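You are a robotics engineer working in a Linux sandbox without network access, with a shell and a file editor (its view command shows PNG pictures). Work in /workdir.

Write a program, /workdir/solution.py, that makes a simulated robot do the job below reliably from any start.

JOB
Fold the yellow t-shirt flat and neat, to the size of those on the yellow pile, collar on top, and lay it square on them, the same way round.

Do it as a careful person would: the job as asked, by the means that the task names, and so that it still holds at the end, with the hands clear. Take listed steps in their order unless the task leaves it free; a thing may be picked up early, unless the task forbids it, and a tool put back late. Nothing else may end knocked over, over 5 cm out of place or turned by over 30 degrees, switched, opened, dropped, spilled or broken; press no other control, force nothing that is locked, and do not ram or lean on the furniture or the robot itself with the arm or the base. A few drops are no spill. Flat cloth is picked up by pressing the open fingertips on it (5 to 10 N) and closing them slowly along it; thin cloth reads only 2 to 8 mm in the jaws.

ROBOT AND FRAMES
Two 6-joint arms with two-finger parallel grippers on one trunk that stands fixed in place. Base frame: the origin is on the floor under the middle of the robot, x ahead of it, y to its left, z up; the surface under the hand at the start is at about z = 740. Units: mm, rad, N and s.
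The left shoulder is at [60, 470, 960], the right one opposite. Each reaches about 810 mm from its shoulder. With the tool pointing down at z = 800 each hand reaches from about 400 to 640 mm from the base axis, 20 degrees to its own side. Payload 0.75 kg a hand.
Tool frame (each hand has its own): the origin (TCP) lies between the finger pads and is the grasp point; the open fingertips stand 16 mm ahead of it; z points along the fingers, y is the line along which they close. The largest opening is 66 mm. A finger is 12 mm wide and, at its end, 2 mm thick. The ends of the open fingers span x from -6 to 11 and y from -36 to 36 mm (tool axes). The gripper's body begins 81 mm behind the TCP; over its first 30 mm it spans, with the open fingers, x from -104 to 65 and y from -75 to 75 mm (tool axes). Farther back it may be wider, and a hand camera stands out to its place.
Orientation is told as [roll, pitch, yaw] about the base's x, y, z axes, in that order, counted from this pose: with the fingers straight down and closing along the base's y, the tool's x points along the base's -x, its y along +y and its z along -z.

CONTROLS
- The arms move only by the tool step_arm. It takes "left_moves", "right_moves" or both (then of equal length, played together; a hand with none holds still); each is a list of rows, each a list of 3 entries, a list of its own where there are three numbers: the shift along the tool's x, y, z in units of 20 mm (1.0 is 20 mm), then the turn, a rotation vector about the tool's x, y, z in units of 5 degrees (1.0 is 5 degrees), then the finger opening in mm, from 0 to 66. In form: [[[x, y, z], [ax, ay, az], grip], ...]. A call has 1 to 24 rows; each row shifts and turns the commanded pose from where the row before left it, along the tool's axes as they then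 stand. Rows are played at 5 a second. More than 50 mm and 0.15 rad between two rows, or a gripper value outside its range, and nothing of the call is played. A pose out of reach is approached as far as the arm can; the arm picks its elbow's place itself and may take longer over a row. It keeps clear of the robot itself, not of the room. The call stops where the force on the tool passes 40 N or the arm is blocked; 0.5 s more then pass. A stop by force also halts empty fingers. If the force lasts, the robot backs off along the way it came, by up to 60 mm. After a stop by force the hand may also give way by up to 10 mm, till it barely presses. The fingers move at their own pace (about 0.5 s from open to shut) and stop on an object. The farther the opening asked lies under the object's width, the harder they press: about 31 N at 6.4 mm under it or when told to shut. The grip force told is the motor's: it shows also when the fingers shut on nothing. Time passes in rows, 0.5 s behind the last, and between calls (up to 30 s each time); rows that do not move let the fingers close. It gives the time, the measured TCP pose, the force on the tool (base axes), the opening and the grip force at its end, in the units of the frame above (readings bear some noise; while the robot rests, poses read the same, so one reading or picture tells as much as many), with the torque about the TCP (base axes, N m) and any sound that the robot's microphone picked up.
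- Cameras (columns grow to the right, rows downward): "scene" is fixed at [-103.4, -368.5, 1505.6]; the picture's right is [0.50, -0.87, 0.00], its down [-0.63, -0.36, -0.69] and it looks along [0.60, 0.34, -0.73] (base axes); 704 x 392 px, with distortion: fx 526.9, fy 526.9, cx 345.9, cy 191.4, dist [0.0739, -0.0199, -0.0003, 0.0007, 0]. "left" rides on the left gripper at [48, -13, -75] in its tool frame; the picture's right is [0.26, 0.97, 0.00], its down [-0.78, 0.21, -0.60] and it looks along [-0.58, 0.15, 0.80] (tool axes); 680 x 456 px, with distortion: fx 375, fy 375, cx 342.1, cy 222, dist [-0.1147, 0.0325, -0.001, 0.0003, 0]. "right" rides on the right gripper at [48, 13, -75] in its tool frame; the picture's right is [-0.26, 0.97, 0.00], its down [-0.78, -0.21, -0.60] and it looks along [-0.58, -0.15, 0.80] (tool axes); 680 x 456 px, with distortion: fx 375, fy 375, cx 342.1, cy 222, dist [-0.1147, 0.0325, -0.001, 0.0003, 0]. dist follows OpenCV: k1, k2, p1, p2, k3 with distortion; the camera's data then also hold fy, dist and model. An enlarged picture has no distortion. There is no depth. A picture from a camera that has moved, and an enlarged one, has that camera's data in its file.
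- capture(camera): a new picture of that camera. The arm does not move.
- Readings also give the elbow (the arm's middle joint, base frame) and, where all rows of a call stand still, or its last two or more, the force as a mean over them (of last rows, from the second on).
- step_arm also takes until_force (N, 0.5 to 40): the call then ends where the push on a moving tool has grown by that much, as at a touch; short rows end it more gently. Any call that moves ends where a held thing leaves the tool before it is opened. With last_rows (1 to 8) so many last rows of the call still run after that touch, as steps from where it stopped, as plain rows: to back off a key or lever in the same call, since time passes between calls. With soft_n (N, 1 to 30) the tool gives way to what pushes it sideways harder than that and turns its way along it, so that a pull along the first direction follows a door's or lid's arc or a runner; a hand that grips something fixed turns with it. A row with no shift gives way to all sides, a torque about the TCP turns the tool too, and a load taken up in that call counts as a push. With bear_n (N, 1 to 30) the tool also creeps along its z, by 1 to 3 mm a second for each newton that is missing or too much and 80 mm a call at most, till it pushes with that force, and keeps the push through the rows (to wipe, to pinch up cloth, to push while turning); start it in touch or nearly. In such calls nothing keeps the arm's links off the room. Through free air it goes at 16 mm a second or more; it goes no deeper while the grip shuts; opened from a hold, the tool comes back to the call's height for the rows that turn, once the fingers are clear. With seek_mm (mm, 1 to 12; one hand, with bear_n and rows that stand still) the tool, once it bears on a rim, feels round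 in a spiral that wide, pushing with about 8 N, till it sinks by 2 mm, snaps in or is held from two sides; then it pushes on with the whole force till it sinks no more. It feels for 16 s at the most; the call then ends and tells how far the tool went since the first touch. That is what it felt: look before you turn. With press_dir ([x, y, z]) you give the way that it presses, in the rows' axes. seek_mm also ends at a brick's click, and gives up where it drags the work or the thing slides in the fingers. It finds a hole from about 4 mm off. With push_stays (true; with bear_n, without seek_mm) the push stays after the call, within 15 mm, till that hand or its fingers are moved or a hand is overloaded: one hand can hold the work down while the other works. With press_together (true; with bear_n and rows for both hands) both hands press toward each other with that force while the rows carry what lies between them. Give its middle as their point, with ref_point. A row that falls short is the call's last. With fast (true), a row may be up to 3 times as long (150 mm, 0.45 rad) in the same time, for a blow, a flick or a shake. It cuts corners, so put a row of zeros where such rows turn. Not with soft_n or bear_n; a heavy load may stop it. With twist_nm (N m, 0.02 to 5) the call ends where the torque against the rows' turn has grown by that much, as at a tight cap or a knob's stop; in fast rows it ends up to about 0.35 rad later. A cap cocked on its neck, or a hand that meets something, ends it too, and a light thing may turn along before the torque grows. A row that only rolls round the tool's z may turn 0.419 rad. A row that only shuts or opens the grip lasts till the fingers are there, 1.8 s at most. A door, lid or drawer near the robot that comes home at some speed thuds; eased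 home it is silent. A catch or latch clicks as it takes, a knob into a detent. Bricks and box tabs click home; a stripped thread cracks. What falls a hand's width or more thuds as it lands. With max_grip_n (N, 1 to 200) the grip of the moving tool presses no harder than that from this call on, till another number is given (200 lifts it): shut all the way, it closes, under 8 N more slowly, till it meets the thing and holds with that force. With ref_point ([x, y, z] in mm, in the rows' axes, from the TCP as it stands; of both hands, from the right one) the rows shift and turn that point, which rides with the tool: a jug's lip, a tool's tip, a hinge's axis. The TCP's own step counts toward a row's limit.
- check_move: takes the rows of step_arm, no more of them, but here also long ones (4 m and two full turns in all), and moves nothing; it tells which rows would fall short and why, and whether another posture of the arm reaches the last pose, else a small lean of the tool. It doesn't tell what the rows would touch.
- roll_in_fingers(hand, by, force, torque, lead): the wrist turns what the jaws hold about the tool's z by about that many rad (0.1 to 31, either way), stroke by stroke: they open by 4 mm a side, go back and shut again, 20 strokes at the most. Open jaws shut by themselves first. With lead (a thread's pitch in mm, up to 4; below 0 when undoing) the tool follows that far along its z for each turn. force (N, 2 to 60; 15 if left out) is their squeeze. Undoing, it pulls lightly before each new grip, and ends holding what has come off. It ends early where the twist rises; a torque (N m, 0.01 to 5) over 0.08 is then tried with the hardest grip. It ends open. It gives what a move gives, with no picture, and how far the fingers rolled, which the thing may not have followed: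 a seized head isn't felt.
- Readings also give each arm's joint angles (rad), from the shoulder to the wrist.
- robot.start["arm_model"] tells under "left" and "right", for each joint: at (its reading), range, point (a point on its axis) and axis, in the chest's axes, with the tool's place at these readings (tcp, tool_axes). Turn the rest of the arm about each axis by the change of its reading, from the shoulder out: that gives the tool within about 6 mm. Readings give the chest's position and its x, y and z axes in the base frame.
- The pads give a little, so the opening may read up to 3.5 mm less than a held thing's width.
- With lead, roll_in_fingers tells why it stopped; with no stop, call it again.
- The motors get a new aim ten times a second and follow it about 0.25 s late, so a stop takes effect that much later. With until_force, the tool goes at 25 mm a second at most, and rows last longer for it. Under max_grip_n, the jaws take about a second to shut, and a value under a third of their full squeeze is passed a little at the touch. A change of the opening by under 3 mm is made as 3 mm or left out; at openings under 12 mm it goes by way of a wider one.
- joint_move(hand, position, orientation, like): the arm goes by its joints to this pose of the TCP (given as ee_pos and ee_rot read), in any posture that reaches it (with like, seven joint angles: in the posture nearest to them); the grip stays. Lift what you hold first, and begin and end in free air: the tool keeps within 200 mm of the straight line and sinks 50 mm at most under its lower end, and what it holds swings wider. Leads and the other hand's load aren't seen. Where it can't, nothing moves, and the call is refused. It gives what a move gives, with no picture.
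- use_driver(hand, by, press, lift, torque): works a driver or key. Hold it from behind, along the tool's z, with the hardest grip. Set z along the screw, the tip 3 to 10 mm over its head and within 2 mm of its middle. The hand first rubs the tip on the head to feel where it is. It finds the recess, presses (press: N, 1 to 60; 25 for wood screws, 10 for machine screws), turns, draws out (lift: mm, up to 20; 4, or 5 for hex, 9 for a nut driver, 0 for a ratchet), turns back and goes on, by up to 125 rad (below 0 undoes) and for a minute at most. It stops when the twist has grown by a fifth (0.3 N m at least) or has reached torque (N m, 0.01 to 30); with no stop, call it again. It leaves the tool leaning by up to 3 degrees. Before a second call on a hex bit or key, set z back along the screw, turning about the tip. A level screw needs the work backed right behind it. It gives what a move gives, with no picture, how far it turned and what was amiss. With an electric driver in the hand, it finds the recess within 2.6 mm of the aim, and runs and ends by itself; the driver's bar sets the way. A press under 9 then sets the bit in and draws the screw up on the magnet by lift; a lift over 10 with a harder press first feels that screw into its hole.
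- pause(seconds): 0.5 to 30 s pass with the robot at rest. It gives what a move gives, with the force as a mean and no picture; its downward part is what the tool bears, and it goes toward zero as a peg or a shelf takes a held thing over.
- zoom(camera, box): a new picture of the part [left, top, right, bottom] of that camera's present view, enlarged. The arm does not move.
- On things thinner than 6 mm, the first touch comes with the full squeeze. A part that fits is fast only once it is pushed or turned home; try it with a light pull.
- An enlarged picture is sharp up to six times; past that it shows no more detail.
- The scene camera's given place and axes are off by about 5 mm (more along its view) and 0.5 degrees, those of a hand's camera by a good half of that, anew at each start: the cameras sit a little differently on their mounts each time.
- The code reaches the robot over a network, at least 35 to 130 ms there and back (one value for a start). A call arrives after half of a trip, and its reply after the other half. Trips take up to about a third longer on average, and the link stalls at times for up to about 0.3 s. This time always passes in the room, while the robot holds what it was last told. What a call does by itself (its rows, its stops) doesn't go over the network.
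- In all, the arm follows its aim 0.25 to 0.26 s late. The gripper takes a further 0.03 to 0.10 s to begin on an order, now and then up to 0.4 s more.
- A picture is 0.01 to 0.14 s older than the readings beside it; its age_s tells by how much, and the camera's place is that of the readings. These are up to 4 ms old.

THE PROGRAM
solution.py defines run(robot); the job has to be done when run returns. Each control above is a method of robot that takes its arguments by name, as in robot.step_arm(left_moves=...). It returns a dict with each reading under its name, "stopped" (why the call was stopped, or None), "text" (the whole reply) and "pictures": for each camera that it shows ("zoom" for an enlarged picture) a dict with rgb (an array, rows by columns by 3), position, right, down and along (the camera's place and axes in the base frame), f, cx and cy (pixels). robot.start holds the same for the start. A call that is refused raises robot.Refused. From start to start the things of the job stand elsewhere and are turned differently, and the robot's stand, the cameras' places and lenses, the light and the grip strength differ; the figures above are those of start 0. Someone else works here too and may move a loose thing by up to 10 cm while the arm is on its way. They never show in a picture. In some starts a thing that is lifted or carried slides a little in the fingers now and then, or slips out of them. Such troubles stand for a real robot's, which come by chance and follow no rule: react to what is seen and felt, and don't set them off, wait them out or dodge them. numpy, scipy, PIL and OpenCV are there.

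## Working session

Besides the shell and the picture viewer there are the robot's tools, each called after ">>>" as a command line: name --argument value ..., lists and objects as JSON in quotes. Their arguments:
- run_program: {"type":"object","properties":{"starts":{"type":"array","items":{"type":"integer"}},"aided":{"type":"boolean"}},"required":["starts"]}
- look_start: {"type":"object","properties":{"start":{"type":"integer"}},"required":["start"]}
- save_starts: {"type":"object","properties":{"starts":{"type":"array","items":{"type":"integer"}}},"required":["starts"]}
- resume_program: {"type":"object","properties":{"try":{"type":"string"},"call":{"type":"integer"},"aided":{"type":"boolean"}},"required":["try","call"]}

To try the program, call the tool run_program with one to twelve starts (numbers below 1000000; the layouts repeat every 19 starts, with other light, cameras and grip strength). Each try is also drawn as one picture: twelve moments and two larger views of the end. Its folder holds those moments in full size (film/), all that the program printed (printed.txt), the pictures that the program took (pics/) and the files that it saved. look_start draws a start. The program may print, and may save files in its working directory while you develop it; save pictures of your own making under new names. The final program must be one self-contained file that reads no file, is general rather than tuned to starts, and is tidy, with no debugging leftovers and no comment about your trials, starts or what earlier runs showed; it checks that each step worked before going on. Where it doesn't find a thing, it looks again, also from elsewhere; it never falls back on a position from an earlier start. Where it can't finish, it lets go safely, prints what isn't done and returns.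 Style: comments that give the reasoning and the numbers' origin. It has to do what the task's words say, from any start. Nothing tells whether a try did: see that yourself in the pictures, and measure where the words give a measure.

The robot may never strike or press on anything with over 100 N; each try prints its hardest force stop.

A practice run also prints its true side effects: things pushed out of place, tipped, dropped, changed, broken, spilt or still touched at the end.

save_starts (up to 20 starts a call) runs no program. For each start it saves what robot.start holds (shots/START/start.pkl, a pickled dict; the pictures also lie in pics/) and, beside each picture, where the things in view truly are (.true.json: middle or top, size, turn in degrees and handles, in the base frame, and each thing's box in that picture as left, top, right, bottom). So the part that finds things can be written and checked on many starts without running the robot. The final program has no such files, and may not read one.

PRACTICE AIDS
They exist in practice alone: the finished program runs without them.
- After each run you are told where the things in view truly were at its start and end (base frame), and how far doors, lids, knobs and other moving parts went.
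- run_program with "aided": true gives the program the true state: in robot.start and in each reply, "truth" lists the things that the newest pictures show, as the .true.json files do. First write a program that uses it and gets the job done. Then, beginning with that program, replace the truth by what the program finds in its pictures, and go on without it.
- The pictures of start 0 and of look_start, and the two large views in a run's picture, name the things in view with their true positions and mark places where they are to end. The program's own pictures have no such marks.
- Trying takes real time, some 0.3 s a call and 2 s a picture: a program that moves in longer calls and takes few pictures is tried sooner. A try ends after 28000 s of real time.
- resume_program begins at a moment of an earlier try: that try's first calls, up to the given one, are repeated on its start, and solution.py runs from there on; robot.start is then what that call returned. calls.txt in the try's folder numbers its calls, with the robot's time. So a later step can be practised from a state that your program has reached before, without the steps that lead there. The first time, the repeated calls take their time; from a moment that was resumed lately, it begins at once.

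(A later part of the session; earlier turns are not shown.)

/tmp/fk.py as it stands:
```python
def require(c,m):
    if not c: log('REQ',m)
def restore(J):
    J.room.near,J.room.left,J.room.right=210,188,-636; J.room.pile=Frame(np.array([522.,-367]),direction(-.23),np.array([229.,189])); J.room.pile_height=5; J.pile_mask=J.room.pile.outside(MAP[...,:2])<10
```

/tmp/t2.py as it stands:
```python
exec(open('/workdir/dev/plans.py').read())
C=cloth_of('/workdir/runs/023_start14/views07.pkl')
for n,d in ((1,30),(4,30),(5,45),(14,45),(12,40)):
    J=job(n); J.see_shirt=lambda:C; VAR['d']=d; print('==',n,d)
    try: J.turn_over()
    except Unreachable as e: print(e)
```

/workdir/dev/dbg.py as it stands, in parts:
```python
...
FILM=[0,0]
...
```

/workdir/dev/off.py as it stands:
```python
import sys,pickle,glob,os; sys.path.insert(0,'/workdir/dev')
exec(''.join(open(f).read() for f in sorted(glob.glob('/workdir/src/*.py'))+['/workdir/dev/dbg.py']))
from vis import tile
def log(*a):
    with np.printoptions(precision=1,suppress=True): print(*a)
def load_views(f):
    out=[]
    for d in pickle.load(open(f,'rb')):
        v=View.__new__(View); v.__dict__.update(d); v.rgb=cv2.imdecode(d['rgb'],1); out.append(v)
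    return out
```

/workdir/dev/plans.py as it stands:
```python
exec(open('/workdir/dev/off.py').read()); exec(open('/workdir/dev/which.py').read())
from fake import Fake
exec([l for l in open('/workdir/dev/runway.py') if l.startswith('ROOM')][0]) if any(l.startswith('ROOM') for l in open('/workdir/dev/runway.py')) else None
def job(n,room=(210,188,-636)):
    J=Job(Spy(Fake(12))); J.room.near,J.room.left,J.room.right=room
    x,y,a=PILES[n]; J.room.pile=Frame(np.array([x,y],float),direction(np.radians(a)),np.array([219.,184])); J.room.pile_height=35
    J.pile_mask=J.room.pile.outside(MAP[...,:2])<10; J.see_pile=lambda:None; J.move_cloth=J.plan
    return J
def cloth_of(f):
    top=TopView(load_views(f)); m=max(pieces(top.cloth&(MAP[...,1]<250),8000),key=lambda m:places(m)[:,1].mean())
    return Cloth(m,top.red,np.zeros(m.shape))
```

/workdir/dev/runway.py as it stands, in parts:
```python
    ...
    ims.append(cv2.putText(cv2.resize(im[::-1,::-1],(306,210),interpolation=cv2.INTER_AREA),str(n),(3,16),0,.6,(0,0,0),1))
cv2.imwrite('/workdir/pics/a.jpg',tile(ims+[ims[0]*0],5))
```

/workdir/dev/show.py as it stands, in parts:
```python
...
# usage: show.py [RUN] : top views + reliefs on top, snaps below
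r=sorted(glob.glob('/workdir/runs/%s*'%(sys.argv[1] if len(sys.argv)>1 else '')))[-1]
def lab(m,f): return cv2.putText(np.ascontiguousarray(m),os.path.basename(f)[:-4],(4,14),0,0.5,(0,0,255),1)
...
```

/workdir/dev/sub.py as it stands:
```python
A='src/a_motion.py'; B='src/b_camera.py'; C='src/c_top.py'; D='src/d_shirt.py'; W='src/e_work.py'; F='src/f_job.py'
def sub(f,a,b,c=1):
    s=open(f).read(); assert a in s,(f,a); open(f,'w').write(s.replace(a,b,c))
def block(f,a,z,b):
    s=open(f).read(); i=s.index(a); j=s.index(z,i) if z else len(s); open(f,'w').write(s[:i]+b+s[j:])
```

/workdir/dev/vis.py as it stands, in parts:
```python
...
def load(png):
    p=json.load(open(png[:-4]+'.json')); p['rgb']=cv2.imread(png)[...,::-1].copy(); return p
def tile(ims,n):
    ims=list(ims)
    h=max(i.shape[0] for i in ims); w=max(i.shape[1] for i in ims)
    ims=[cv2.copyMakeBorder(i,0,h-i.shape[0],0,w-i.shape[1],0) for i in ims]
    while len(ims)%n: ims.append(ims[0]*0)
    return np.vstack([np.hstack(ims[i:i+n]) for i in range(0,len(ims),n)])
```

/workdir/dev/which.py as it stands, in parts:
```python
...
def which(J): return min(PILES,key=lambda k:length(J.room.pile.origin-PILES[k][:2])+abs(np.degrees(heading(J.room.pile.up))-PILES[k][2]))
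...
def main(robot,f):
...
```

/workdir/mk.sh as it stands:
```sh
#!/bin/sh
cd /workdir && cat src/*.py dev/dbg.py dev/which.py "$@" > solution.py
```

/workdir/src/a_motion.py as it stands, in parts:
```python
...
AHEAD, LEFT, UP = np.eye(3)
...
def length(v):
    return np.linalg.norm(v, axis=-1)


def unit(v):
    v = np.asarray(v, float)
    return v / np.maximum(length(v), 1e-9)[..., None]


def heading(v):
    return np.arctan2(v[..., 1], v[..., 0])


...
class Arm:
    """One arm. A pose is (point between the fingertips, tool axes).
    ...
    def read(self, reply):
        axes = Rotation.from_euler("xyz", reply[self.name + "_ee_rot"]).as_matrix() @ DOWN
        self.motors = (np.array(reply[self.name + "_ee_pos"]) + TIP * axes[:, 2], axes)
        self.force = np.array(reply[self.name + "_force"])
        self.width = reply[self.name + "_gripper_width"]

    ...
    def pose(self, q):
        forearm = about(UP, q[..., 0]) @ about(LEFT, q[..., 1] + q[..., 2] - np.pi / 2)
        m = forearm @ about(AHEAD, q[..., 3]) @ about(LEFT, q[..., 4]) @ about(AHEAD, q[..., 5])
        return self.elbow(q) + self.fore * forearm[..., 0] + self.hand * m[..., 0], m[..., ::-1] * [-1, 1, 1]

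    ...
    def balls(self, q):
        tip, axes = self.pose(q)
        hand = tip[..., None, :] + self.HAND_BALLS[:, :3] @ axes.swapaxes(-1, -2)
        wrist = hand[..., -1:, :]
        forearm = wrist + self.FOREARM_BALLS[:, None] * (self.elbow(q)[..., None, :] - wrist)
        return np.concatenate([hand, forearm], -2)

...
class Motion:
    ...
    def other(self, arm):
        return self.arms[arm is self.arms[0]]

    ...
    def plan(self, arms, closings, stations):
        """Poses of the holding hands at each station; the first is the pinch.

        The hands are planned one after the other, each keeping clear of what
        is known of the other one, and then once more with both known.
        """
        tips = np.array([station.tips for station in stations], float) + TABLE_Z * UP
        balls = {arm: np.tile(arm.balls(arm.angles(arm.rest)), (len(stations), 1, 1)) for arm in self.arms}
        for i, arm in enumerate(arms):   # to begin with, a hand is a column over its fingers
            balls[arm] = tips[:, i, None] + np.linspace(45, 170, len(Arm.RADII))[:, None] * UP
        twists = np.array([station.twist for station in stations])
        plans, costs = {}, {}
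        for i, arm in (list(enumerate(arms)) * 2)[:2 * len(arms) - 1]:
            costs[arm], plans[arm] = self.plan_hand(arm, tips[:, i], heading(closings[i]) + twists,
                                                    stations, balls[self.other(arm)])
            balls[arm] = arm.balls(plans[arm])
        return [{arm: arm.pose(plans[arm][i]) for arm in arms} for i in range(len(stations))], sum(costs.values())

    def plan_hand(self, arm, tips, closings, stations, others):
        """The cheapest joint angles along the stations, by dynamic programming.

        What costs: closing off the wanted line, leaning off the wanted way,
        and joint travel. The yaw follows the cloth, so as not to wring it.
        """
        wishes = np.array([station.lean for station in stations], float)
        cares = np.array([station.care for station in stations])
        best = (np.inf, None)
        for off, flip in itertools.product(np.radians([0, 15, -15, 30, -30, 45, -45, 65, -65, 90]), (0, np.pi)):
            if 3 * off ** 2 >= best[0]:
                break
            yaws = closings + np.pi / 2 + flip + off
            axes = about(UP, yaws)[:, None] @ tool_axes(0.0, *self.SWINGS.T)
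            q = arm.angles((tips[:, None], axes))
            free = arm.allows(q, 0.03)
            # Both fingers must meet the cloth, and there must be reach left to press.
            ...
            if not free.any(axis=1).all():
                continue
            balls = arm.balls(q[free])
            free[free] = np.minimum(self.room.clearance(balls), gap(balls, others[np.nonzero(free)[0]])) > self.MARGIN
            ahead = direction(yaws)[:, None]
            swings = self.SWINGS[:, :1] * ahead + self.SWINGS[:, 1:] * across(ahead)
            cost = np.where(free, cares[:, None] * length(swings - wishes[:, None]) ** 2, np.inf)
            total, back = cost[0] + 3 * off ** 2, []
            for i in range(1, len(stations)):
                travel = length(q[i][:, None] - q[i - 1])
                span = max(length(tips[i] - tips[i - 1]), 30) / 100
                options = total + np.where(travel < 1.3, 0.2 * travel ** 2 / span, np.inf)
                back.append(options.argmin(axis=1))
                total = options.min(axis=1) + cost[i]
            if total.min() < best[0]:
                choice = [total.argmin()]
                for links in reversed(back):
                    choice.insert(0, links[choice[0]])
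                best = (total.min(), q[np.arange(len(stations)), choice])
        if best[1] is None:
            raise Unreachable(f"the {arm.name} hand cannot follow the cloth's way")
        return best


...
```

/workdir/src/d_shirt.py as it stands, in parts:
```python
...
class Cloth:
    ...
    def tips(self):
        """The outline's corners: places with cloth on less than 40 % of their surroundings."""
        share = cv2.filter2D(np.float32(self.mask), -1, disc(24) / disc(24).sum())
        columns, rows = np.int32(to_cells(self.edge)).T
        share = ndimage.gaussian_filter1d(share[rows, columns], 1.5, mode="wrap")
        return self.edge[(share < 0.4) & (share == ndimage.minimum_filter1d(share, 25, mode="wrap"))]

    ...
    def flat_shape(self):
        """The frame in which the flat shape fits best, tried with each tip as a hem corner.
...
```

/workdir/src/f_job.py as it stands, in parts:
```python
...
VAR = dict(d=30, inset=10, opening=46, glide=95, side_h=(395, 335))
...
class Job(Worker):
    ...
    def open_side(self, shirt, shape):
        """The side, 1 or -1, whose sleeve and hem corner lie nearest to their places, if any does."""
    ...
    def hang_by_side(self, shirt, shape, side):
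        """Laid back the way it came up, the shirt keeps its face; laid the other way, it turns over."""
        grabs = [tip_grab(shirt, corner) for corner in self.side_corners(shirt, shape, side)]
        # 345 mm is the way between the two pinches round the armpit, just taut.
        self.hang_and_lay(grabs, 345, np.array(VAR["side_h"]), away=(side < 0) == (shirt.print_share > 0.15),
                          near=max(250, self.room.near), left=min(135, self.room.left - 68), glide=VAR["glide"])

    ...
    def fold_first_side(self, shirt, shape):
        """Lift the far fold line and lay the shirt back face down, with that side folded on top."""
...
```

```bash
cd /workdir && python3 - <<'E'
exec(open('dev/sub.py').read())
block(A,"        for i, arm in enumerate(arms):   # to begin with","        return [{arm: arm.pose(plans",'''        for i, arm in enumerate(arms):   # to begin with, a hand is a column over its fingers
            balls[arm] = tips[:, i, None] + np.linspace(45, 170, len(Arm.RADII))[:, None] * UP
        twists, leans, cares = (np.array(values, float) for values in
                                zip(*((station.twist, station.lean, station.care) for station in stations)))
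        plans, costs = {}, {}
        for i, arm in (list(enumerate(arms)) * 2)[:2 * len(arms) - 1]:
            inward = (tips.mean(1) - tips[:, i])[:, :2]   # hands nearer than 180 mm both lean apart
            wishes = leans + unit(inward) * np.maximum(90 - length(inward), 0)[:, None] / 110
            costs[arm], plans[arm] = self.plan_hand(arm, tips[:, i], heading(closings[i]) + twists,
                                                    wishes, cares, balls[self.other(arm)])
            balls[arm] = arm.balls(plans[arm])
''')
sub(A,"closings, stations, others):","closings, wishes, cares, others):")
sub(A,'''        wishes = np.array([station.lean for station in stations], float)
        cares = np.array([station.care for station in stations])
''','')
sub(A,"for i in range(1, len(stations)):","for i in range(1, len(tips)):")
sub(A,"q[np.arange(len(stations)), choice]","q[np.arange(len(tips)), choice]")
E
sed -i 's/with np.printoptions(precision=1,suppress=True): print/with np.printoptions(precision=1,suppress=True,legacy="1.25"): print/' dev/off.py
python3 /tmp/t2.py | grep -v "RECT\|MOVE" | sed 's/array//g' | cut -c1-200
cat > dev/h1.py <<'E'
def steps(J,names):
    for name in names:
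        for k in range(3):
            try:
                FILM[0]={'turn_over':8,'tow_onto_pile':6}.get(name,0); getattr(J,name)(); break
            except Unreachable: raise
            except Interrupted as e: log('INTERRUPTED',name,e)
        FILM[0]=0
ALL=['spread_and_fold_first_side','fold_second_side','fold_in_half','turn_over','tow_onto_pile','square_up']
ORDER=[0,1,2,3,4,5,6,7,12,13,14,15,8,9,10,11,16,17,18]
def go(J):
    n=which(J); k=ORDER.index(n)
    VAR.update(lax=30,d=(16,30,44)[k%3],**(dict(inset=10,opening=46),dict(inset=22,opening=62))[k//3%2]); log('VAR',n,VAR)
    steps(J,ALL)
def run(robot): main(robot,go)
E
./mk.sh dev/h1.py /tmp/fk.py; python3 dev/fake.py 12 runs/023_start14/top0{3,4,5,6,7}*.jpg; grep -v "^  #\|TRUTH" /tmp/fk/log.txt | sed 's/array//g' | cut -c1-170 | head -40
```

```text
== 1 30
  plan cost 4.91 cpu 3.4 [('l', 'off', -15.0, 'z0', ([0., 0.]), 'z1', ([0.3, 0.2])), ('r', 'off', 0.0, 'z0', ([ 0.5, -0. ]), 'z1', ([0.1, 0.7]))] to [[335, 100, 26], [293, -17, 26]]
== 4 30
  plan cost 4.17 cpu 3.0 [('l', 'off', -15.0, 'z0', ([0., 0.]), 'z1', ([ 0.3, -0.6])), ('r', 'off', 0.0, 'z0', ([ 0.5, -0. ]), 'z1', ([0.2, 0.3]))] to [[390, -132, 26], [452, -240, 26]]
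== 5 45
  plan cost 5.15 cpu 2.9 [('l', 'off', 45.0, 'z0', ([-0.2, -0.2]), 'z1', ([ 0. , -0.6])), ('r', 'off', 0.0, 'z0', ([ 0.5, -0. ]), 'z1', ([0.1, 0.3]))] to [[278, 22, 26], [261, -71, 26]]
== 14 45
  unreachable the left hand cannot follow the cloth's way [[419.0, -213.0, 26.0], [480.0, -285.0, 26.0]]
  plan cost 6.15 cpu 3.8 [('l', 'off', 45.0, 'z0', ([-0.4, -0.3]), 'z1', ([ 0.5, -0.6])), ('r', 'off', 0.0, 'z0', ([ 0.6, -0. ]), 'z1', ([0.1, 0.5]))] to [[417, -170, 26], [464, -252, 26]]
== 12 40
  plan cost 4.45 cpu 3.6 [('l', 'off', -30.0, 'z0', ([-0.,  0.]), 'z1', ([ 0.3, -0.2])), ('r', 'off', -15.0, 'z0', ([ 0.6, -0.2]), 'z1', ([0.2, 0.6]))] to [[334, -116, 26], [387, -206, 26]]
IndexError('list index out of range')
Room [210, 188, -636]
VAR 5 {'d': 44, 'inset': 22, 'opening': 62, 'glide': 95, 'side_h': (395, 335), 'lax': 30}
LOOK 1 spread area 0.60 print 0.55 H [4.9 5.1 5.1 5.2 5.3] call 7
  fit agreement 0.50 [0.5 0.9]
  unreachable the left hand cannot follow the cloth's way [[250.0, 120.0, 10.0], [250.0, -225.0, 10.0]]
  unreachable the left hand cannot follow the cloth's way [[265.0, 105.0, 10.0], [265.0, -240.0, 10.0]]
  unreachable the left hand cannot follow the cloth's way [[280.0, 90.0, 10.0], [280.0, -255.0, 10.0]]
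LOOK 2 spread area 0.60 print 0.55 H [4.9 5.1 5.1 5.2 5.3] call 14
  fit agreement 0.50 [0.5 0.9]
  plan cost 1.00 cpu 0.8 [('r', 'off', 0.0, 'z0', ([0., 0.]), 'z1', ([-0. ,  0.2]))] to [[300, 110, 12]]
MOVE [('r', ([ 605.8, -246.7]), -144.0)]
LOOK 3 spread area 0.96 print 1.06 H [4.8 5.1 5.1 5.2 5.3] call 35
  fit agreement 0.85 [0.2 1. ]
  plan cost 5.31 cpu 1.8 [('l', 'off', -65.0, 'z0', ([0.3, 0.1]), 'z1', ([0.2, 0.4])), ('r', 'off', 0.0, 'z0', ([-0., -0.]), 'z1', ([-0., -0.]))] to [[280, 155, 10], [280
MOVE [('l', ([566.2,  99.5]), -13.0), ('r', ([ 477.5, -249.4]), -13.0)]
LOOK 4 second area 0.75 print 0.00 H [4.9 5.1 5.1 5.2 5.3] call 56
  first side 3.271385163529544 [11.8 12.4] [[ 323.2 -226.3]
 [  -0.6 -142.6]]
  plan cost 1.31 cpu 0.4 [('l', 'off', 15.0, 'z0', ([ 0.1, -0.3]), 'z1', ([0.5, 0.1])), ('r', 'off', 0.0, 'z0', ([0., 0.]), 'z1', ([ 0.2, -0. ]))] to [[364, 96, 14], [411
MOVE [('l', ([573.4,  90.7]), -0.0), ('r', ([ 493.1, -217.3]), -0.0)]
LOOK 5 in_hal area 0.50 print 0.00 H [4.8 5.1 5.1 5.2 5.4] call 76
  RECT the strip [372. -17.] 90.0 [430. 172.] bulges [ 0. 10.  2.] fill 0.92
  unreachable the left hand cannot follow the cloth's way [[299.0, 103.0, 28.0], [431.0, 105.0, 28.0]]
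  plan cost 2.60 cpu 0.7 [('l', 'off', 15.0, 'z0', ([ 0.2, -0.6]), 'z1', ([ 0.1, -0.3])), ('r', 'off', 15.0, 'z0', ([-0. ,  0.2]), 'z1', ([0. , 0.5]))] to [[299, 93, 28],
MOVE [('l', ([ 302., -197.]), 180.0), ('r', ([ 428., -195.]), 180.0)]
PILE [ 417.7 -476. ] 7.5 [232.4 196.9] 5.0 truth ([346.0, -441.0, 771.0], 31.0)
LOOK 6 turn_o area 0.23 print 0.00 H [4.9 5.1 5.1 5.2 5.4] call 106
  RECT the packet [368.  103.8] 89.0 [194.5 177.8] bulges [1.2 2.8 2. ] fill 0.91
  unreachable the left hand cannot follow the cloth's way [[423.0, -189.0, 26.0], [480.0, -256.0, 26.0]]
  plan cost 6.74 cpu 1.8 [('l', 'off', 45.0, 'z0', ([-0.5, -0.4]), 'z1', ([ 0.3, -0.7])), ('r', 'off', -15.0, 'z0', ([ 0.6, -0.2]), 'z1', ([0.2, 0.6]))] to [[421, -171, 2
MOVE [('l', ([404. ,  29.9]), 89.0), ('r', ([323.7,  32.1]), 89.0)]
LOOK 7 tow_on area 0.23 print 0.00 H [4.9 5.1 5.1 5.2 5.4] call 140
REQ the packet does not lie face up
  RECT the packet [368.  103.8] 89.0 [194.5 177.8] bulges [1.2 2.8 2. ] fill 0.91
  TOW end -1 cost 0.6465759358944327 hitch [-81.9 -70. ]
  plan cost 0.31 cpu 0.5 [('r', 'off', 0.0, 'z0', ([0.1, 0.1]), 'z1', ([ 0. , -0.2]))] to [[346, -556, 25]]
MOVE [('r', ([436.1,  20.3]), -46.0)]
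REQ the shirt is not on the pile
Traceback (most recent call last):
  File "/workdir/solution.py", line 1482, in main/workdir/solution.py:1317: RuntimeWarning: Mean of empty slice.
  packet = shirt.box(shirt.centre - shirt.red.mean(0))
numpy/_core/_methods.py:136: RuntimeWarning: invalid value encountered in divide
  ret = um.true_divide(
```

```bash
cd /workdir && cat > /tmp/t2.py <<'E'
exec(open('/workdir/dev/plans.py').read())
for n in (14,15,3,6):
    room=pickle.load(open(f'/workdir/runs/023_start{n}/state.pkl','rb'))['room']
    J=job(n,room); C=cloth_of(f'/workdir/runs/023_start{n}/views03.pkl'); S=C.flat_shape(); J.hang_by_side(C,S,J.open_side(C,S))
    C=cloth_of(f'/workdir/runs/023_start{n}/views04.pkl'); S=C.flat_shape(); J.fold_first_side(C,S)
E
python3 /tmp/t2.py | grep -v "RECT\|MOVE\|fit" | sed 's/array//g' | cut -c1-200;  grep -h "plan cost" runs/023_start{14,15,3}/log.txt | sed 's/array//g' | cut -c1-200 | grep "\[280, 1"; ./mk.sh dev/h1.py
```

```text
  plan cost 1.55 cpu 2.2 [('l', 'off', -0.0, 'z0', ([-0.2,  0.3]), 'z1', ([0., 0.])), ('r', 'off', -0.0, 'z0', ([-0.,  0.]), 'z1', ([-0., -0.]))] to [[250, 135, 10], [250, -210, 10]]
  plan cost 1.53 cpu 1.3 [('l', 'off', 15.0, 'z0', ([ 0. , -0.3]), 'z1', ([0.1, 0.2])), ('r', 'off', 0.0, 'z0', ([ 0., -0.]), 'z1', ([0., 0.]))] to [[280, 165, 10], [280, -214, 10]]
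  plan cost 1.41 cpu 1.5 [('l', 'off', -0.0, 'z0', ([ 0., -0.]), 'z1', ([0.1, 0.2])), ('r', 'off', -0.0, 'z0', ([-0., -0.]), 'z1', ([-0., -0.]))] to [[256, 118, 10], [256, -227, 10]]
  plan cost 2.31 cpu 1.2 [('l', 'off', 30.0, 'z0', ([ 0.1, -0.3]), 'z1', ([0.1, 0.5])), ('r', 'off', 0.0, 'z0', ([0., 0.]), 'z1', ([-0., -0.]))] to [[280, 153, 10], [280, -225, 10]]
  plan cost 1.66 cpu 2.1 [('l', 'off', 0.0, 'z0', ([-0.2,  0.3]), 'z1', ([-0. ,  0.2])), ('r', 'off', 0.0, 'z0', ([-0.,  0.]), 'z1', ([0., 0.]))] to [[250, 126, 10], [250, -219, 10]]
  plan cost 2.25 cpu 1.1 [('l', 'off', 30.0, 'z0', ([ 0.1, -0.2]), 'z1', ([0.1, 0.5])), ('r', 'off', 0.0, 'z0', ([-0., -0.]), 'z1', ([-0., -0.]))] to [[280, 161, 10], [280, -224, 10]]
  plan cost 1.55 cpu 2.2 [('l', 'off', 0.0, 'z0', ([-0.1,  0.1]), 'z1', ([-0. ,  0.2])), ('r', 'off', 0.0, 'z0', ([-0., -0.]), 'z1', ([-0., -0.]))] to [[250, 120, 10], [250, -225, 10]]
  plan cost 2.32 cpu 1.2 [('l', 'off', 30.0, 'z0', ([ 0.1, -0.3]), 'z1', ([0.1, 0.5])), ('r', 'off', 0.0, 'z0', ([-0., -0.]), 'z1', ([0., 0.]))] to [[280, 155, 10], [280, -189, 10]]
  plan cost 1.53 cpu 1.1 [('l', 'off', 15.0, 'z0', ([ 0. , -0.3]), 'z1', ([0.1, 0.2])), ('r', 'off', 0.0, 'z0', ([-0., -0.]), 'z1', ([-0., -0.]))] to [[280, 165, 10], [280, -214, 10]]
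  plan cost 2.31 cpu 1.0 [('l', 'off', 30.0, 'z0', ([ 0.1, -0.3]), 'z1', ([0.1, 0.5])), ('r', 'off', 0.0, 'z0', ([-0., -0.]), 'z1', ([-0., -0.]))] to [[280, 153, 10], [280, -226, 10]]
  plan cost 2.25 cpu 1.3 [('l', 'off', 30.0, 'z0', ([ 0.1, -0.2]), 'z1', ([0.1, 0.5])), ('r', 'off', 0.0, 'z0', ([-0., -0.]), 'z1', ([-0., -0.]))] to [[280, 161, 10], [280, -226, 10]]
```

>>> run_program --starts '[0,1,2,3,4,5,6,7,12,13,14,15]' --aided true

```text
start 0: the program ran to its end; ended at 384 s after 293 calls; force stops 1, the hardest at 40 N; side effects: none; picture: runs/024_start0/film.png
truly, at the start (base frame, mm): yellow t-shirt middle [341.0, -113.0, 762.0], its own corners (two of the hem, then the upper outer ends) [[285.0, -116.0, 743.0], [347.0, -109.0, 742.0], [348.0, -183.0, 741.0], [342.0, 10.0, 742.0]], the middle of its top edge [396.0, -97.0, 742.0], 22% lying open; folded yellow t-shirt middle [367.0, -454.0, 771.0], turned -87.0 degrees
truly, at the end (base frame, mm): yellow t-shirt middle [347.0, -431.0, 784.0], its own corners (two of the hem, then the upper outer ends) [[475.0, -400.0, 749.0], [450.0, -521.0, 756.0], [380.0, -369.0, 766.0], [346.0, -475.0, 789.0]], the middle of its top edge [436.0, -427.0, 771.0], 26% lying open; folded yellow t-shirt middle [300.0, -481.0, 771.0], turned -95.0 degrees; folded yellow t-shirt middle [324.0, -512.0, 750.0], turned -94.0 degrees; carton leaflet middle [689.0, 550.0, 1001.0], turned -90.0 degrees
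truly, parts that move: fourth bench drawer slides from 0 (shut) to 360 (open) mm: 0 at the start, 0 to 0 on the way, 0 at the end
Looking again: stopped in row 5 (left hand): the force on the tool passed its limit at 40 N (the readings are from after the stop); the commanded pose is now the measured one.

start 1: the program ran to its end; ended at 346 s after 273 calls; force stops 0; side effects: none; picture: runs/024_start1/film.png
truly, at the start (base frame, mm): yellow t-shirt middle [435.0, -70.0, 762.0], its own corners (two of the hem, then the upper outer ends) [[385.0, -95.0, 743.0], [439.0, -64.0, 742.0], [469.0, -131.0, 741.0], [389.0, 44.0, 741.0]], the middle of its top edge [480.0, -34.0, 742.0], 22% lying open; folded yellow t-shirt middle [511.0, -392.0, 771.0], turned -117.0 degrees; folded yellow t-shirt middle [504.0, -394.0, 750.0], turned -120.0 degrees
truly, at the end (base frame, mm): yellow t-shirt middle [506.0, -365.0, 793.0], its own corners (two of the hem, then the upper outer ends) [[608.0, -315.0, 750.0], [575.0, -509.0, 789.0], [551.0, -319.0, 808.0], [525.0, -365.0, 787.0]], the middle of its top edge [620.0, -404.0, 783.0], 27% lying open; folded yellow t-shirt middle [513.0, -398.0, 771.0], turned -117.0 degrees; folded yellow t-shirt middle [504.0, -395.0, 750.0], turned -120.0 degrees
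truly, parts that move: fourth bench drawer slides from 0 (shut) to 360 (open) mm: 0 at the start, 0 to 0 on the way, 0 at the end

start 2: the program ran to its end; ended at 313 s after 237 calls; force stops 0; side effects: none; picture: runs/024_start2/film.png
truly, at the start (base frame, mm): yellow t-shirt middle [464.0, -106.0, 762.0], its own corners (two of the hem, then the upper outer ends) [[418.0, -136.0, 743.0], [467.0, -100.0, 742.0], [505.0, -163.0, 741.0], [404.0, 2.0, 742.0]], the middle of its top edge [505.0, -65.0, 742.0], 22% lying open; folded yellow t-shirt middle [388.0, -379.0, 771.0], turned -84.0 degrees
truly, at the end (base frame, mm): yellow t-shirt middle [384.0, -379.0, 792.0], its own corners (two of the hem, then the upper outer ends) [[480.0, -258.0, 763.0], [518.0, -431.0, 788.0], [398.0, -320.0, 797.0], [404.0, -436.0, 791.0]], the middle of its top edge [478.0, -377.0, 795.0], 29% lying open; folded yellow t-shirt middle [389.0, -379.0, 771.0], turned -84.0 degrees; folded yellow t-shirt middle [390.0, -384.0, 750.0], turned -86.0 degrees
truly, parts that move: fourth bench drawer slides from 0 (shut) to 360 (open) mm: 0 at the start, 0 to 0 on the way, 0 at the end

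start 3: the program ran to its end; ended at 347 s after 258 calls; force stops 0; side effects: none; picture: runs/024_start3/film.png
truly, at the start (base frame, mm): yellow t-shirt middle [363.0, -165.0, 762.0], its own corners (two of the hem, then the upper outer ends) [[325.0, -205.0, 743.0], [365.0, -158.0, 742.0], [417.0, -210.0, 741.0], [280.0, -75.0, 742.0]], the middle of its top edge [393.0, -115.0, 742.0], 22% lying open; folded yellow t-shirt middle [459.0, -454.0, 771.0], turned -123.0 degrees; folded yellow t-shirt middle [452.0, -456.0, 750.0], turned -126.0 degrees
truly, at the end (base frame, mm): yellow t-shirt middle [397.0, -392.0, 781.0], its own corners (two of the hem, then the upper outer ends) [[346.0, -223.0, 742.0], [393.0, -267.0, 745.0], [480.0, -399.0, 783.0], [397.0, -291.0, 771.0]], the middle of its top edge [534.0, -491.0, 784.0], 36% lying open; folded yellow t-shirt middle [471.0, -426.0, 771.0], turned -108.0 degrees; folded yellow t-shirt middle [460.0, -443.0, 750.0], turned -114.0 degrees
truly, parts that move: fourth bench drawer slides from 0 (shut) to 360 (open) mm: 0 at the start, 0 to 0 on the way, 0 at the end

start 4: the program ran to its end; ended at 386 s after 286 calls; force stops 0; side effects: none; picture: runs/024_start4/film.png
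truly, at the start (base frame, mm): yellow t-shirt middle [336.0, -91.0, 762.0], its own corners (two of the hem, then the upper outer ends) [[282.0, -102.0, 743.0], [342.0, -87.0, 742.0], [353.0, -159.0, 741.0], [322.0, 31.0, 742.0]], the middle of its top edge [389.0, -69.0, 742.0], 22% lying open; folded yellow t-shirt middle [343.0, -504.0, 771.0], turned -70.0 degrees; folded yellow t-shirt middle [346.0, -510.0, 750.0], turned -72.0 degrees
truly, at the end (base frame, mm): yellow t-shirt middle [338.0, -515.0, 789.0], its own corners (two of the hem, then the upper outer ends) [[428.0, -400.0, 795.0], [486.0, -588.0, 751.0], [349.0, -456.0, 805.0], [337.0, -522.0, 799.0]], the middle of its top edge [428.0, -508.0, 787.0], 29% lying open; folded yellow t-shirt middle [352.0, -464.0, 771.0], turned -79.0 degrees; folded yellow t-shirt middle [348.0, -494.0, 750.0], turned -74.0 degrees; carton leaflet middle [739.0, 500.0, 1001.0], turned -90.0 degrees
truly, parts that move: fourth bench drawer slides from 0 (shut) to 360 (open) mm: 0 at the start, 0 to 0 on the way, 0 at the end

start 5: the program ran to its end; ended at 200 s after 147 calls; force stops 0; side effects: none; picture: runs/024_start5/film.png
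truly, at the start (base frame, mm): yellow t-shirt middle [458.0, -106.0, 762.0], its own corners (two of the hem, then the upper outer ends) [[420.0, -146.0, 743.0], [460.0, -99.0, 742.0], [512.0, -152.0, 741.0], [375.0, -15.0, 742.0]], the middle of its top edge [488.0, -57.0, 742.0], 22% lying open; folded yellow t-shirt middle [522.0, -367.0, 771.0], turned -103.0 degrees; folded yellow t-shirt middle [518.0, -378.0, 750.0], turned -106.0 degrees
truly, at the end (base frame, mm): yellow t-shirt middle [393.0, 5.0, 746.0], its own corners (two of the hem, then the upper outer ends) [[477.0, -228.0, 743.0], [320.0, -208.0, 747.0], [437.0, 131.0, 753.0], [597.0, 98.0, 751.0]], the middle of its top edge [354.0, 198.0, 742.0], 66% lying open; folded yellow t-shirt middle [522.0, -367.0, 771.0], turned -103.0 degrees
truly, parts that move: fourth bench drawer slides from 0 (shut) to 360 (open) mm: 0 at the start, 0 to 0 on the way, 0 at the end
Untidy("the first side's fold is not straight and flat")

start 6: the program ran to its end; ended at 377 s after 279 calls; force stops 0; side effects: none; picture: runs/024_start6/film.png
truly, at the start (base frame, mm): yellow t-shirt middle [345.0, -165.0, 762.0], its own corners (two of the hem, then the upper outer ends) [[308.0, -206.0, 743.0], [346.0, -158.0, 742.0], [400.0, -208.0, 741.0], [258.0, -77.0, 742.0]], the middle of its top edge [372.0, -114.0, 742.0], 22% lying open; folded yellow t-shirt middle [487.0, -441.0, 771.0], turned -118.0 degrees; folded yellow t-shirt middle [480.0, -443.0, 750.0], turned -120.0 degrees
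truly, at the end (base frame, mm): yellow t-shirt middle [488.0, -411.0, 786.0], its own corners (two of the hem, then the upper outer ends) [[600.0, -367.0, 747.0], [508.0, -571.0, 789.0], [580.0, -419.0, 785.0], [540.0, -395.0, 788.0]], the middle of its top edge [584.0, -467.0, 783.0], 30% lying open; folded yellow t-shirt middle [490.0, -465.0, 771.0], turned -119.0 degrees; folded yellow t-shirt middle [481.0, -447.0, 750.0], turned -121.0 degrees
truly, parts that move: fourth bench drawer slides from 0 (shut) to 360 (open) mm: 0 at the start, 0 to 0 on the way, 0 at the end
Looking again: stopped in row 1 (right hand): the held thing left the tool; the commanded pose is now the measured one.

start 7: the program ran to its end; ended at 254 s after 194 calls; force stops 0; side effects: none; picture: runs/024_start7/film.png
truly, at the start (base frame, mm): yellow t-shirt middle [384.0, -96.0, 762.0], its own corners (two of the hem, then the upper outer ends) [[337.0, -125.0, 743.0], [387.0, -90.0, 742.0], [424.0, -154.0, 741.0], [327.0, 13.0, 742.0]], the middle of its top edge [425.0, -56.0, 742.0], 22% lying open; folded yellow t-shirt middle [462.0, -498.0, 771.0], turned -109.0 degrees; folded yellow t-shirt middle [457.0, -504.0, 750.0], turned -112.0 degrees
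truly, at the end (base frame, mm): yellow t-shirt middle [338.0, 12.0, 752.0], its own corners (two of the hem, then the upper outer ends) [[481.0, 25.0, 742.0], [324.0, -127.0, 758.0], [392.0, 23.0, 751.0], [437.0, 7.0, 745.0]], the middle of its top edge [398.0, -70.0, 746.0], 33% lying open
truly, parts that move: fourth bench drawer slides from 0 (shut) to 360 (open) mm: 0 at the start, 0 to 0 on the way, 0 at the end
Untidy('the packet is not of the right size')

start 12: the program ran to its end; ended at 301 s after 225 calls; force stops 0; side effects: none; picture: runs/024_start12/film.png
truly, at the start (base frame, mm): yellow t-shirt middle [363.0, -113.0, 762.0], its own corners (two of the hem, then the upper outer ends) [[310.0, -129.0, 743.0], [368.0, -108.0, 742.0], [387.0, -179.0, 741.0], [336.0, 7.0, 742.0]], the middle of its top edge [414.0, -85.0, 742.0], 22% lying open; folded yellow t-shirt middle [346.0, -441.0, 771.0], turned -59.0 degrees; folded yellow t-shirt middle [348.0, -452.0, 750.0], turned -62.0 degrees
truly, at the end (base frame, mm): yellow t-shirt middle [431.0, -114.0, 753.0], its own corners (two of the hem, then the upper outer ends) [[463.0, 16.0, 742.0], [556.0, -128.0, 752.0], [448.0, -46.0, 756.0], [449.0, -94.0, 744.0]], the middle of its top edge [529.0, -85.0, 745.0], 31% lying open
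truly, parts that move: fourth bench drawer slides from 0 (shut) to 360 (open) mm: 0 at the start, 0 to 0 on the way, 0 at the end
Untidy('the packet is not of the right size')

start 13: the program ran to its end; ended at 294 s after 218 calls; force stops 0; side effects: none; picture: runs/024_start13/film.png
truly, at the start (base frame, mm): yellow t-shirt middle [472.0, -122.0, 762.0], its own corners (two of the hem, then the upper outer ends) [[429.0, -156.0, 743.0], [475.0, -115.0, 742.0], [519.0, -174.0, 741.0], [402.0, -21.0, 742.0]], the middle of its top edge [508.0, -77.0, 742.0], 22% lying open; folded yellow t-shirt middle [529.0, -413.0, 771.0], turned -101.0 degrees; folded yellow t-shirt middle [526.0, -425.0, 750.0], turned -103.0 degrees
truly, at the end (base frame, mm): yellow t-shirt middle [518.0, -413.0, 795.0], its own corners (two of the hem, then the upper outer ends) [[636.0, -326.0, 781.0], [617.0, -485.0, 783.0], [575.0, -371.0, 798.0], [532.0, -447.0, 795.0]], the middle of its top edge [621.0, -438.0, 786.0], 28% lying open; folded yellow t-shirt middle [531.0, -415.0, 771.0], turned -100.0 degrees; folded yellow t-shirt middle [526.0, -425.0, 750.0], turned -103.0 degrees
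truly, parts that move: fourth bench drawer slides from 0 (shut) to 360 (open) mm: 0 at the start, 0 to 0 on the way, 0 at the end

start 14: the program ran to its end; ended at 333 s after 246 calls; force stops 0; side effects: none; picture: runs/024_start14/film.png
truly, at the start (base frame, mm): yellow t-shirt middle [439.0, -24.0, 762.0], its own corners (two of the hem, then the upper outer ends) [[384.0, -33.0, 743.0], [444.0, -20.0, 742.0], [453.0, -93.0, 741.0], [429.0, 98.0, 742.0]], the middle of its top edge [493.0, -3.0, 742.0], 22% lying open; folded yellow t-shirt middle [413.0, -460.0, 771.0], turned -84.0 degrees; folded yellow t-shirt middle [415.0, -465.0, 750.0], turned -86.0 degrees
truly, at the end (base frame, mm): yellow t-shirt middle [349.0, -408.0, 780.0], its own corners (two of the hem, then the upper outer ends) [[184.0, -269.0, 725.0], [301.0, -235.0, 752.0], [350.0, -466.0, 783.0], [400.0, -336.0, 741.0]], the middle of its top edge [458.0, -552.0, 780.0], 36% lying open; folded yellow t-shirt middle [411.0, -460.0, 771.0], turned -82.0 degrees; folded yellow t-shirt middle [413.0, -464.0, 750.0], turned -86.0 degrees
truly, parts that move: fourth bench drawer slides from 0 (shut) to 360 (open) mm: 0 at the start, 0 to 0 on the way, 0 at the end
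Untidy('the shirt does not lie as expected')

start 15: the program ran to its end; ended at 346 s after 265 calls; force stops 0; side effects: none; picture: runs/024_start15/film.png
truly, at the start (base frame, mm): yellow t-shirt middle [464.0, -120.0, 762.0], its own corners (two of the hem, then the upper outer ends) [[413.0, -142.0, 743.0], [469.0, -115.0, 742.0], [495.0, -183.0, 741.0], [425.0, -4.0, 742.0]], the middle of its top edge [511.0, -87.0, 742.0], 22% lying open; folded yellow t-shirt middle [484.0, -454.0, 771.0], turned -99.0 degrees; folded yellow t-shirt middle [481.0, -468.0, 750.0], turned -102.0 degrees
truly, at the end (base frame, mm): yellow t-shirt middle [413.0, -398.0, 778.0], its own corners (two of the hem, then the upper outer ends) [[362.0, -199.0, 742.0], [340.0, -249.0, 743.0], [472.0, -483.0, 804.0], [428.0, -436.0, 792.0]], the middle of its top edge [488.0, -529.0, 783.0], 39% lying open; folded yellow t-shirt middle [492.0, -476.0, 771.0], turned -90.0 degrees; folded yellow t-shirt middle [479.0, -471.0, 750.0], turned -98.0 degrees
truly, parts that move: fourth bench drawer slides from 0 (shut) to 360 (open) mm: 0 at the start, 0 to 0 on the way, 0 at the end
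```

```bash
cd /workdir; cat > dev/crops.py <<'E'
import sys,glob,os,re; sys.path.insert(0,'/workdir/dev')
from vis import *
# usage: crops.py RUN 'pat[:n],...' cell [mm] [groups per row]: crops centred on the outlined cloth
runs=sorted(glob.glob('/workdir/runs/%s*'%sys.argv[1]) if '_' not in sys.argv[1] else sum([glob.glob('/workdir/runs/'+a) for a in sys.argv[1].split(',')],[]),key=lambda r:(r.split('_')[0],len(r),r))
cell=int(sys.argv[3]); mm=int(sys.argv[4]) if len(sys.argv)>4 else 360; G=int(sys.argv[5]) if len(sys.argv)>5 else 1
ims=[]
for r in runs:
    row=[]
    for p in sys.argv[2].split(','):
        p,i=(p.split(':')+['-1'])[:2]; fs=sorted(glob.glob(f'{r}/top*{p}*.jpg'))
        try: f=fs[int(i)]
        except IndexError: row.append(np.zeros((cell,cell,3),np.uint8)); continue
        m=cv2.imread(f); q=np.argwhere(np.int32(m[...,0])-m[...,2]>25); g=cv2.dilate(np.uint8((np.int32(m[...,1])-m[...,0])>70),np.ones((9,9))); q=q[g[q[:,0],q[:,1]]>0]
        c=(np.percentile(q,1,0)+np.percentile(q,99,0))/2 if len(q) else np.array([400,400])
        m=cv2.resize(cv2.getRectSubPix(m,(mm,mm),(float(c[1]),float(c[0]))),(cell,cell),interpolation=cv2.INTER_AREA)
        row.append(cv2.putText(m,r.split('start')[-1]+':'+os.path.basename(f)[3:-4],(4,14),0,0.5,(0,0,255),1))
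    if any(m.any() for m in row): ims+=row
n=len(row)*G; cv2.imwrite('/workdir/pics/a.jpg',tile(ims+[ims[0]*0]*(-len(ims)%n),n),[1,90])
E
python3 dev/crops.py 024 'turn,tow,pile:0,pile:-1' 250 380 2; for s in 0 1 2 3 4 5 6 7 12 13 14 15; do echo "== $s $(grep VAR runs/024_start$s/log.txt | cut -c7-28) $(grep -E '^(  RECT the pa|  TOW|  STACK off)' runs/024_start$s/log.txt | sed -E 's/bulges.*//;s/RECT the packet \[[^]]*\]//;s/STACK//;s/(\.[0-9][0-9])[0-9]+/\1/;s/hitch.*//' | tr -s ' \n' ' ')"; done
```

```text
== 0 {'d': 16, 'inset': 10,  90.0 [194. 172.] 36.0 [228.4 189.1] TOW end -1 cost 0.65 off [ -2.3 -11.7] -4.8 off [-11.1 -20.5] -4.4 off [-19.6 -18.6] -13.6 off [-26.9 -18.1] -12.1 
== 1 {'d': 30, 'inset': 10,  90.0 [194. 182.] -23.0 [216.1 200.9] TOW end 1 cost 0.03 off [-25.1 8.6] 10.4 off [-29.7 14.6] -0.7 off [-6.9 2.9] 12.5 
== 2 {'d': 44, 'inset': 10,  91.0 [195.8 175.2] 20.0 [213.8 231. ] TOW end -1 cost 0.36 off [-19.2 4.6] 7.0 off [-0.3 3.6] 2.0 
== 3 {'d': 16, 'inset': 22,  92.0 [205.5 191.7] -5.0 [231. 205.9] TOW end 1 cost 0.23 off [-133.5 106.5] -32.9 off [-144.9 89.4] -28.0 off [-134.8 49.4] -15.9 
== 4 {'d': 30, 'inset': 22,  91.0 [195. 184.7] 29.0 [216.9 216.7] TOW end -1 cost 0.10 off [-2. 4.2] -4.3 off [ 3.4 -9.4] -7.8 off [0.2 7.1] 1.2 
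== 5 {'d': 44, 'inset': 22, 
== 6 {'d': 16, 'inset': 10,  81.0 [200.4 193.6] -13.0 [210.9 232. ] TOW end 1 cost 0.22 off [-10.5 0.6] -0.5 off [-8.7 0.2] -0.5 
== 7 {'d': 30, 'inset': 10,
quire(np.all(np.abs(bo  90.0 [200. 180.] -45.0 [215. 274.4] 
== 12  {'d': 44, 'inset': 10
quire(np.all(np.abs(bo  86.0 [200.9 181.7] 29.0 [221.5 243.5] 
== 13  {'d': 16, 'inset': 22  90.0 [202. 180.] 1.0 [224.4 209.9] TOW end 1 cost 0.16 off [ 1.2 -2. ] 2.5 
== 14  {'d': 30, 'inset': 22  90.0 [192. 168.] 15.0 [239.1 186.7] TOW end 1 cost inf off [-27.9 73. ] 29.3 off [-13.2 73.3] 35.0 
== 15  {'d': 44, 'inset': 22  93.0 [216.3 173.2] 90.0 [176. 222.] TOW end 1 cost inf off [-61.4 46.3] 35.4 off [-63.8 47.3] 35.2 off [-64.6 47.8] 35.4 
```

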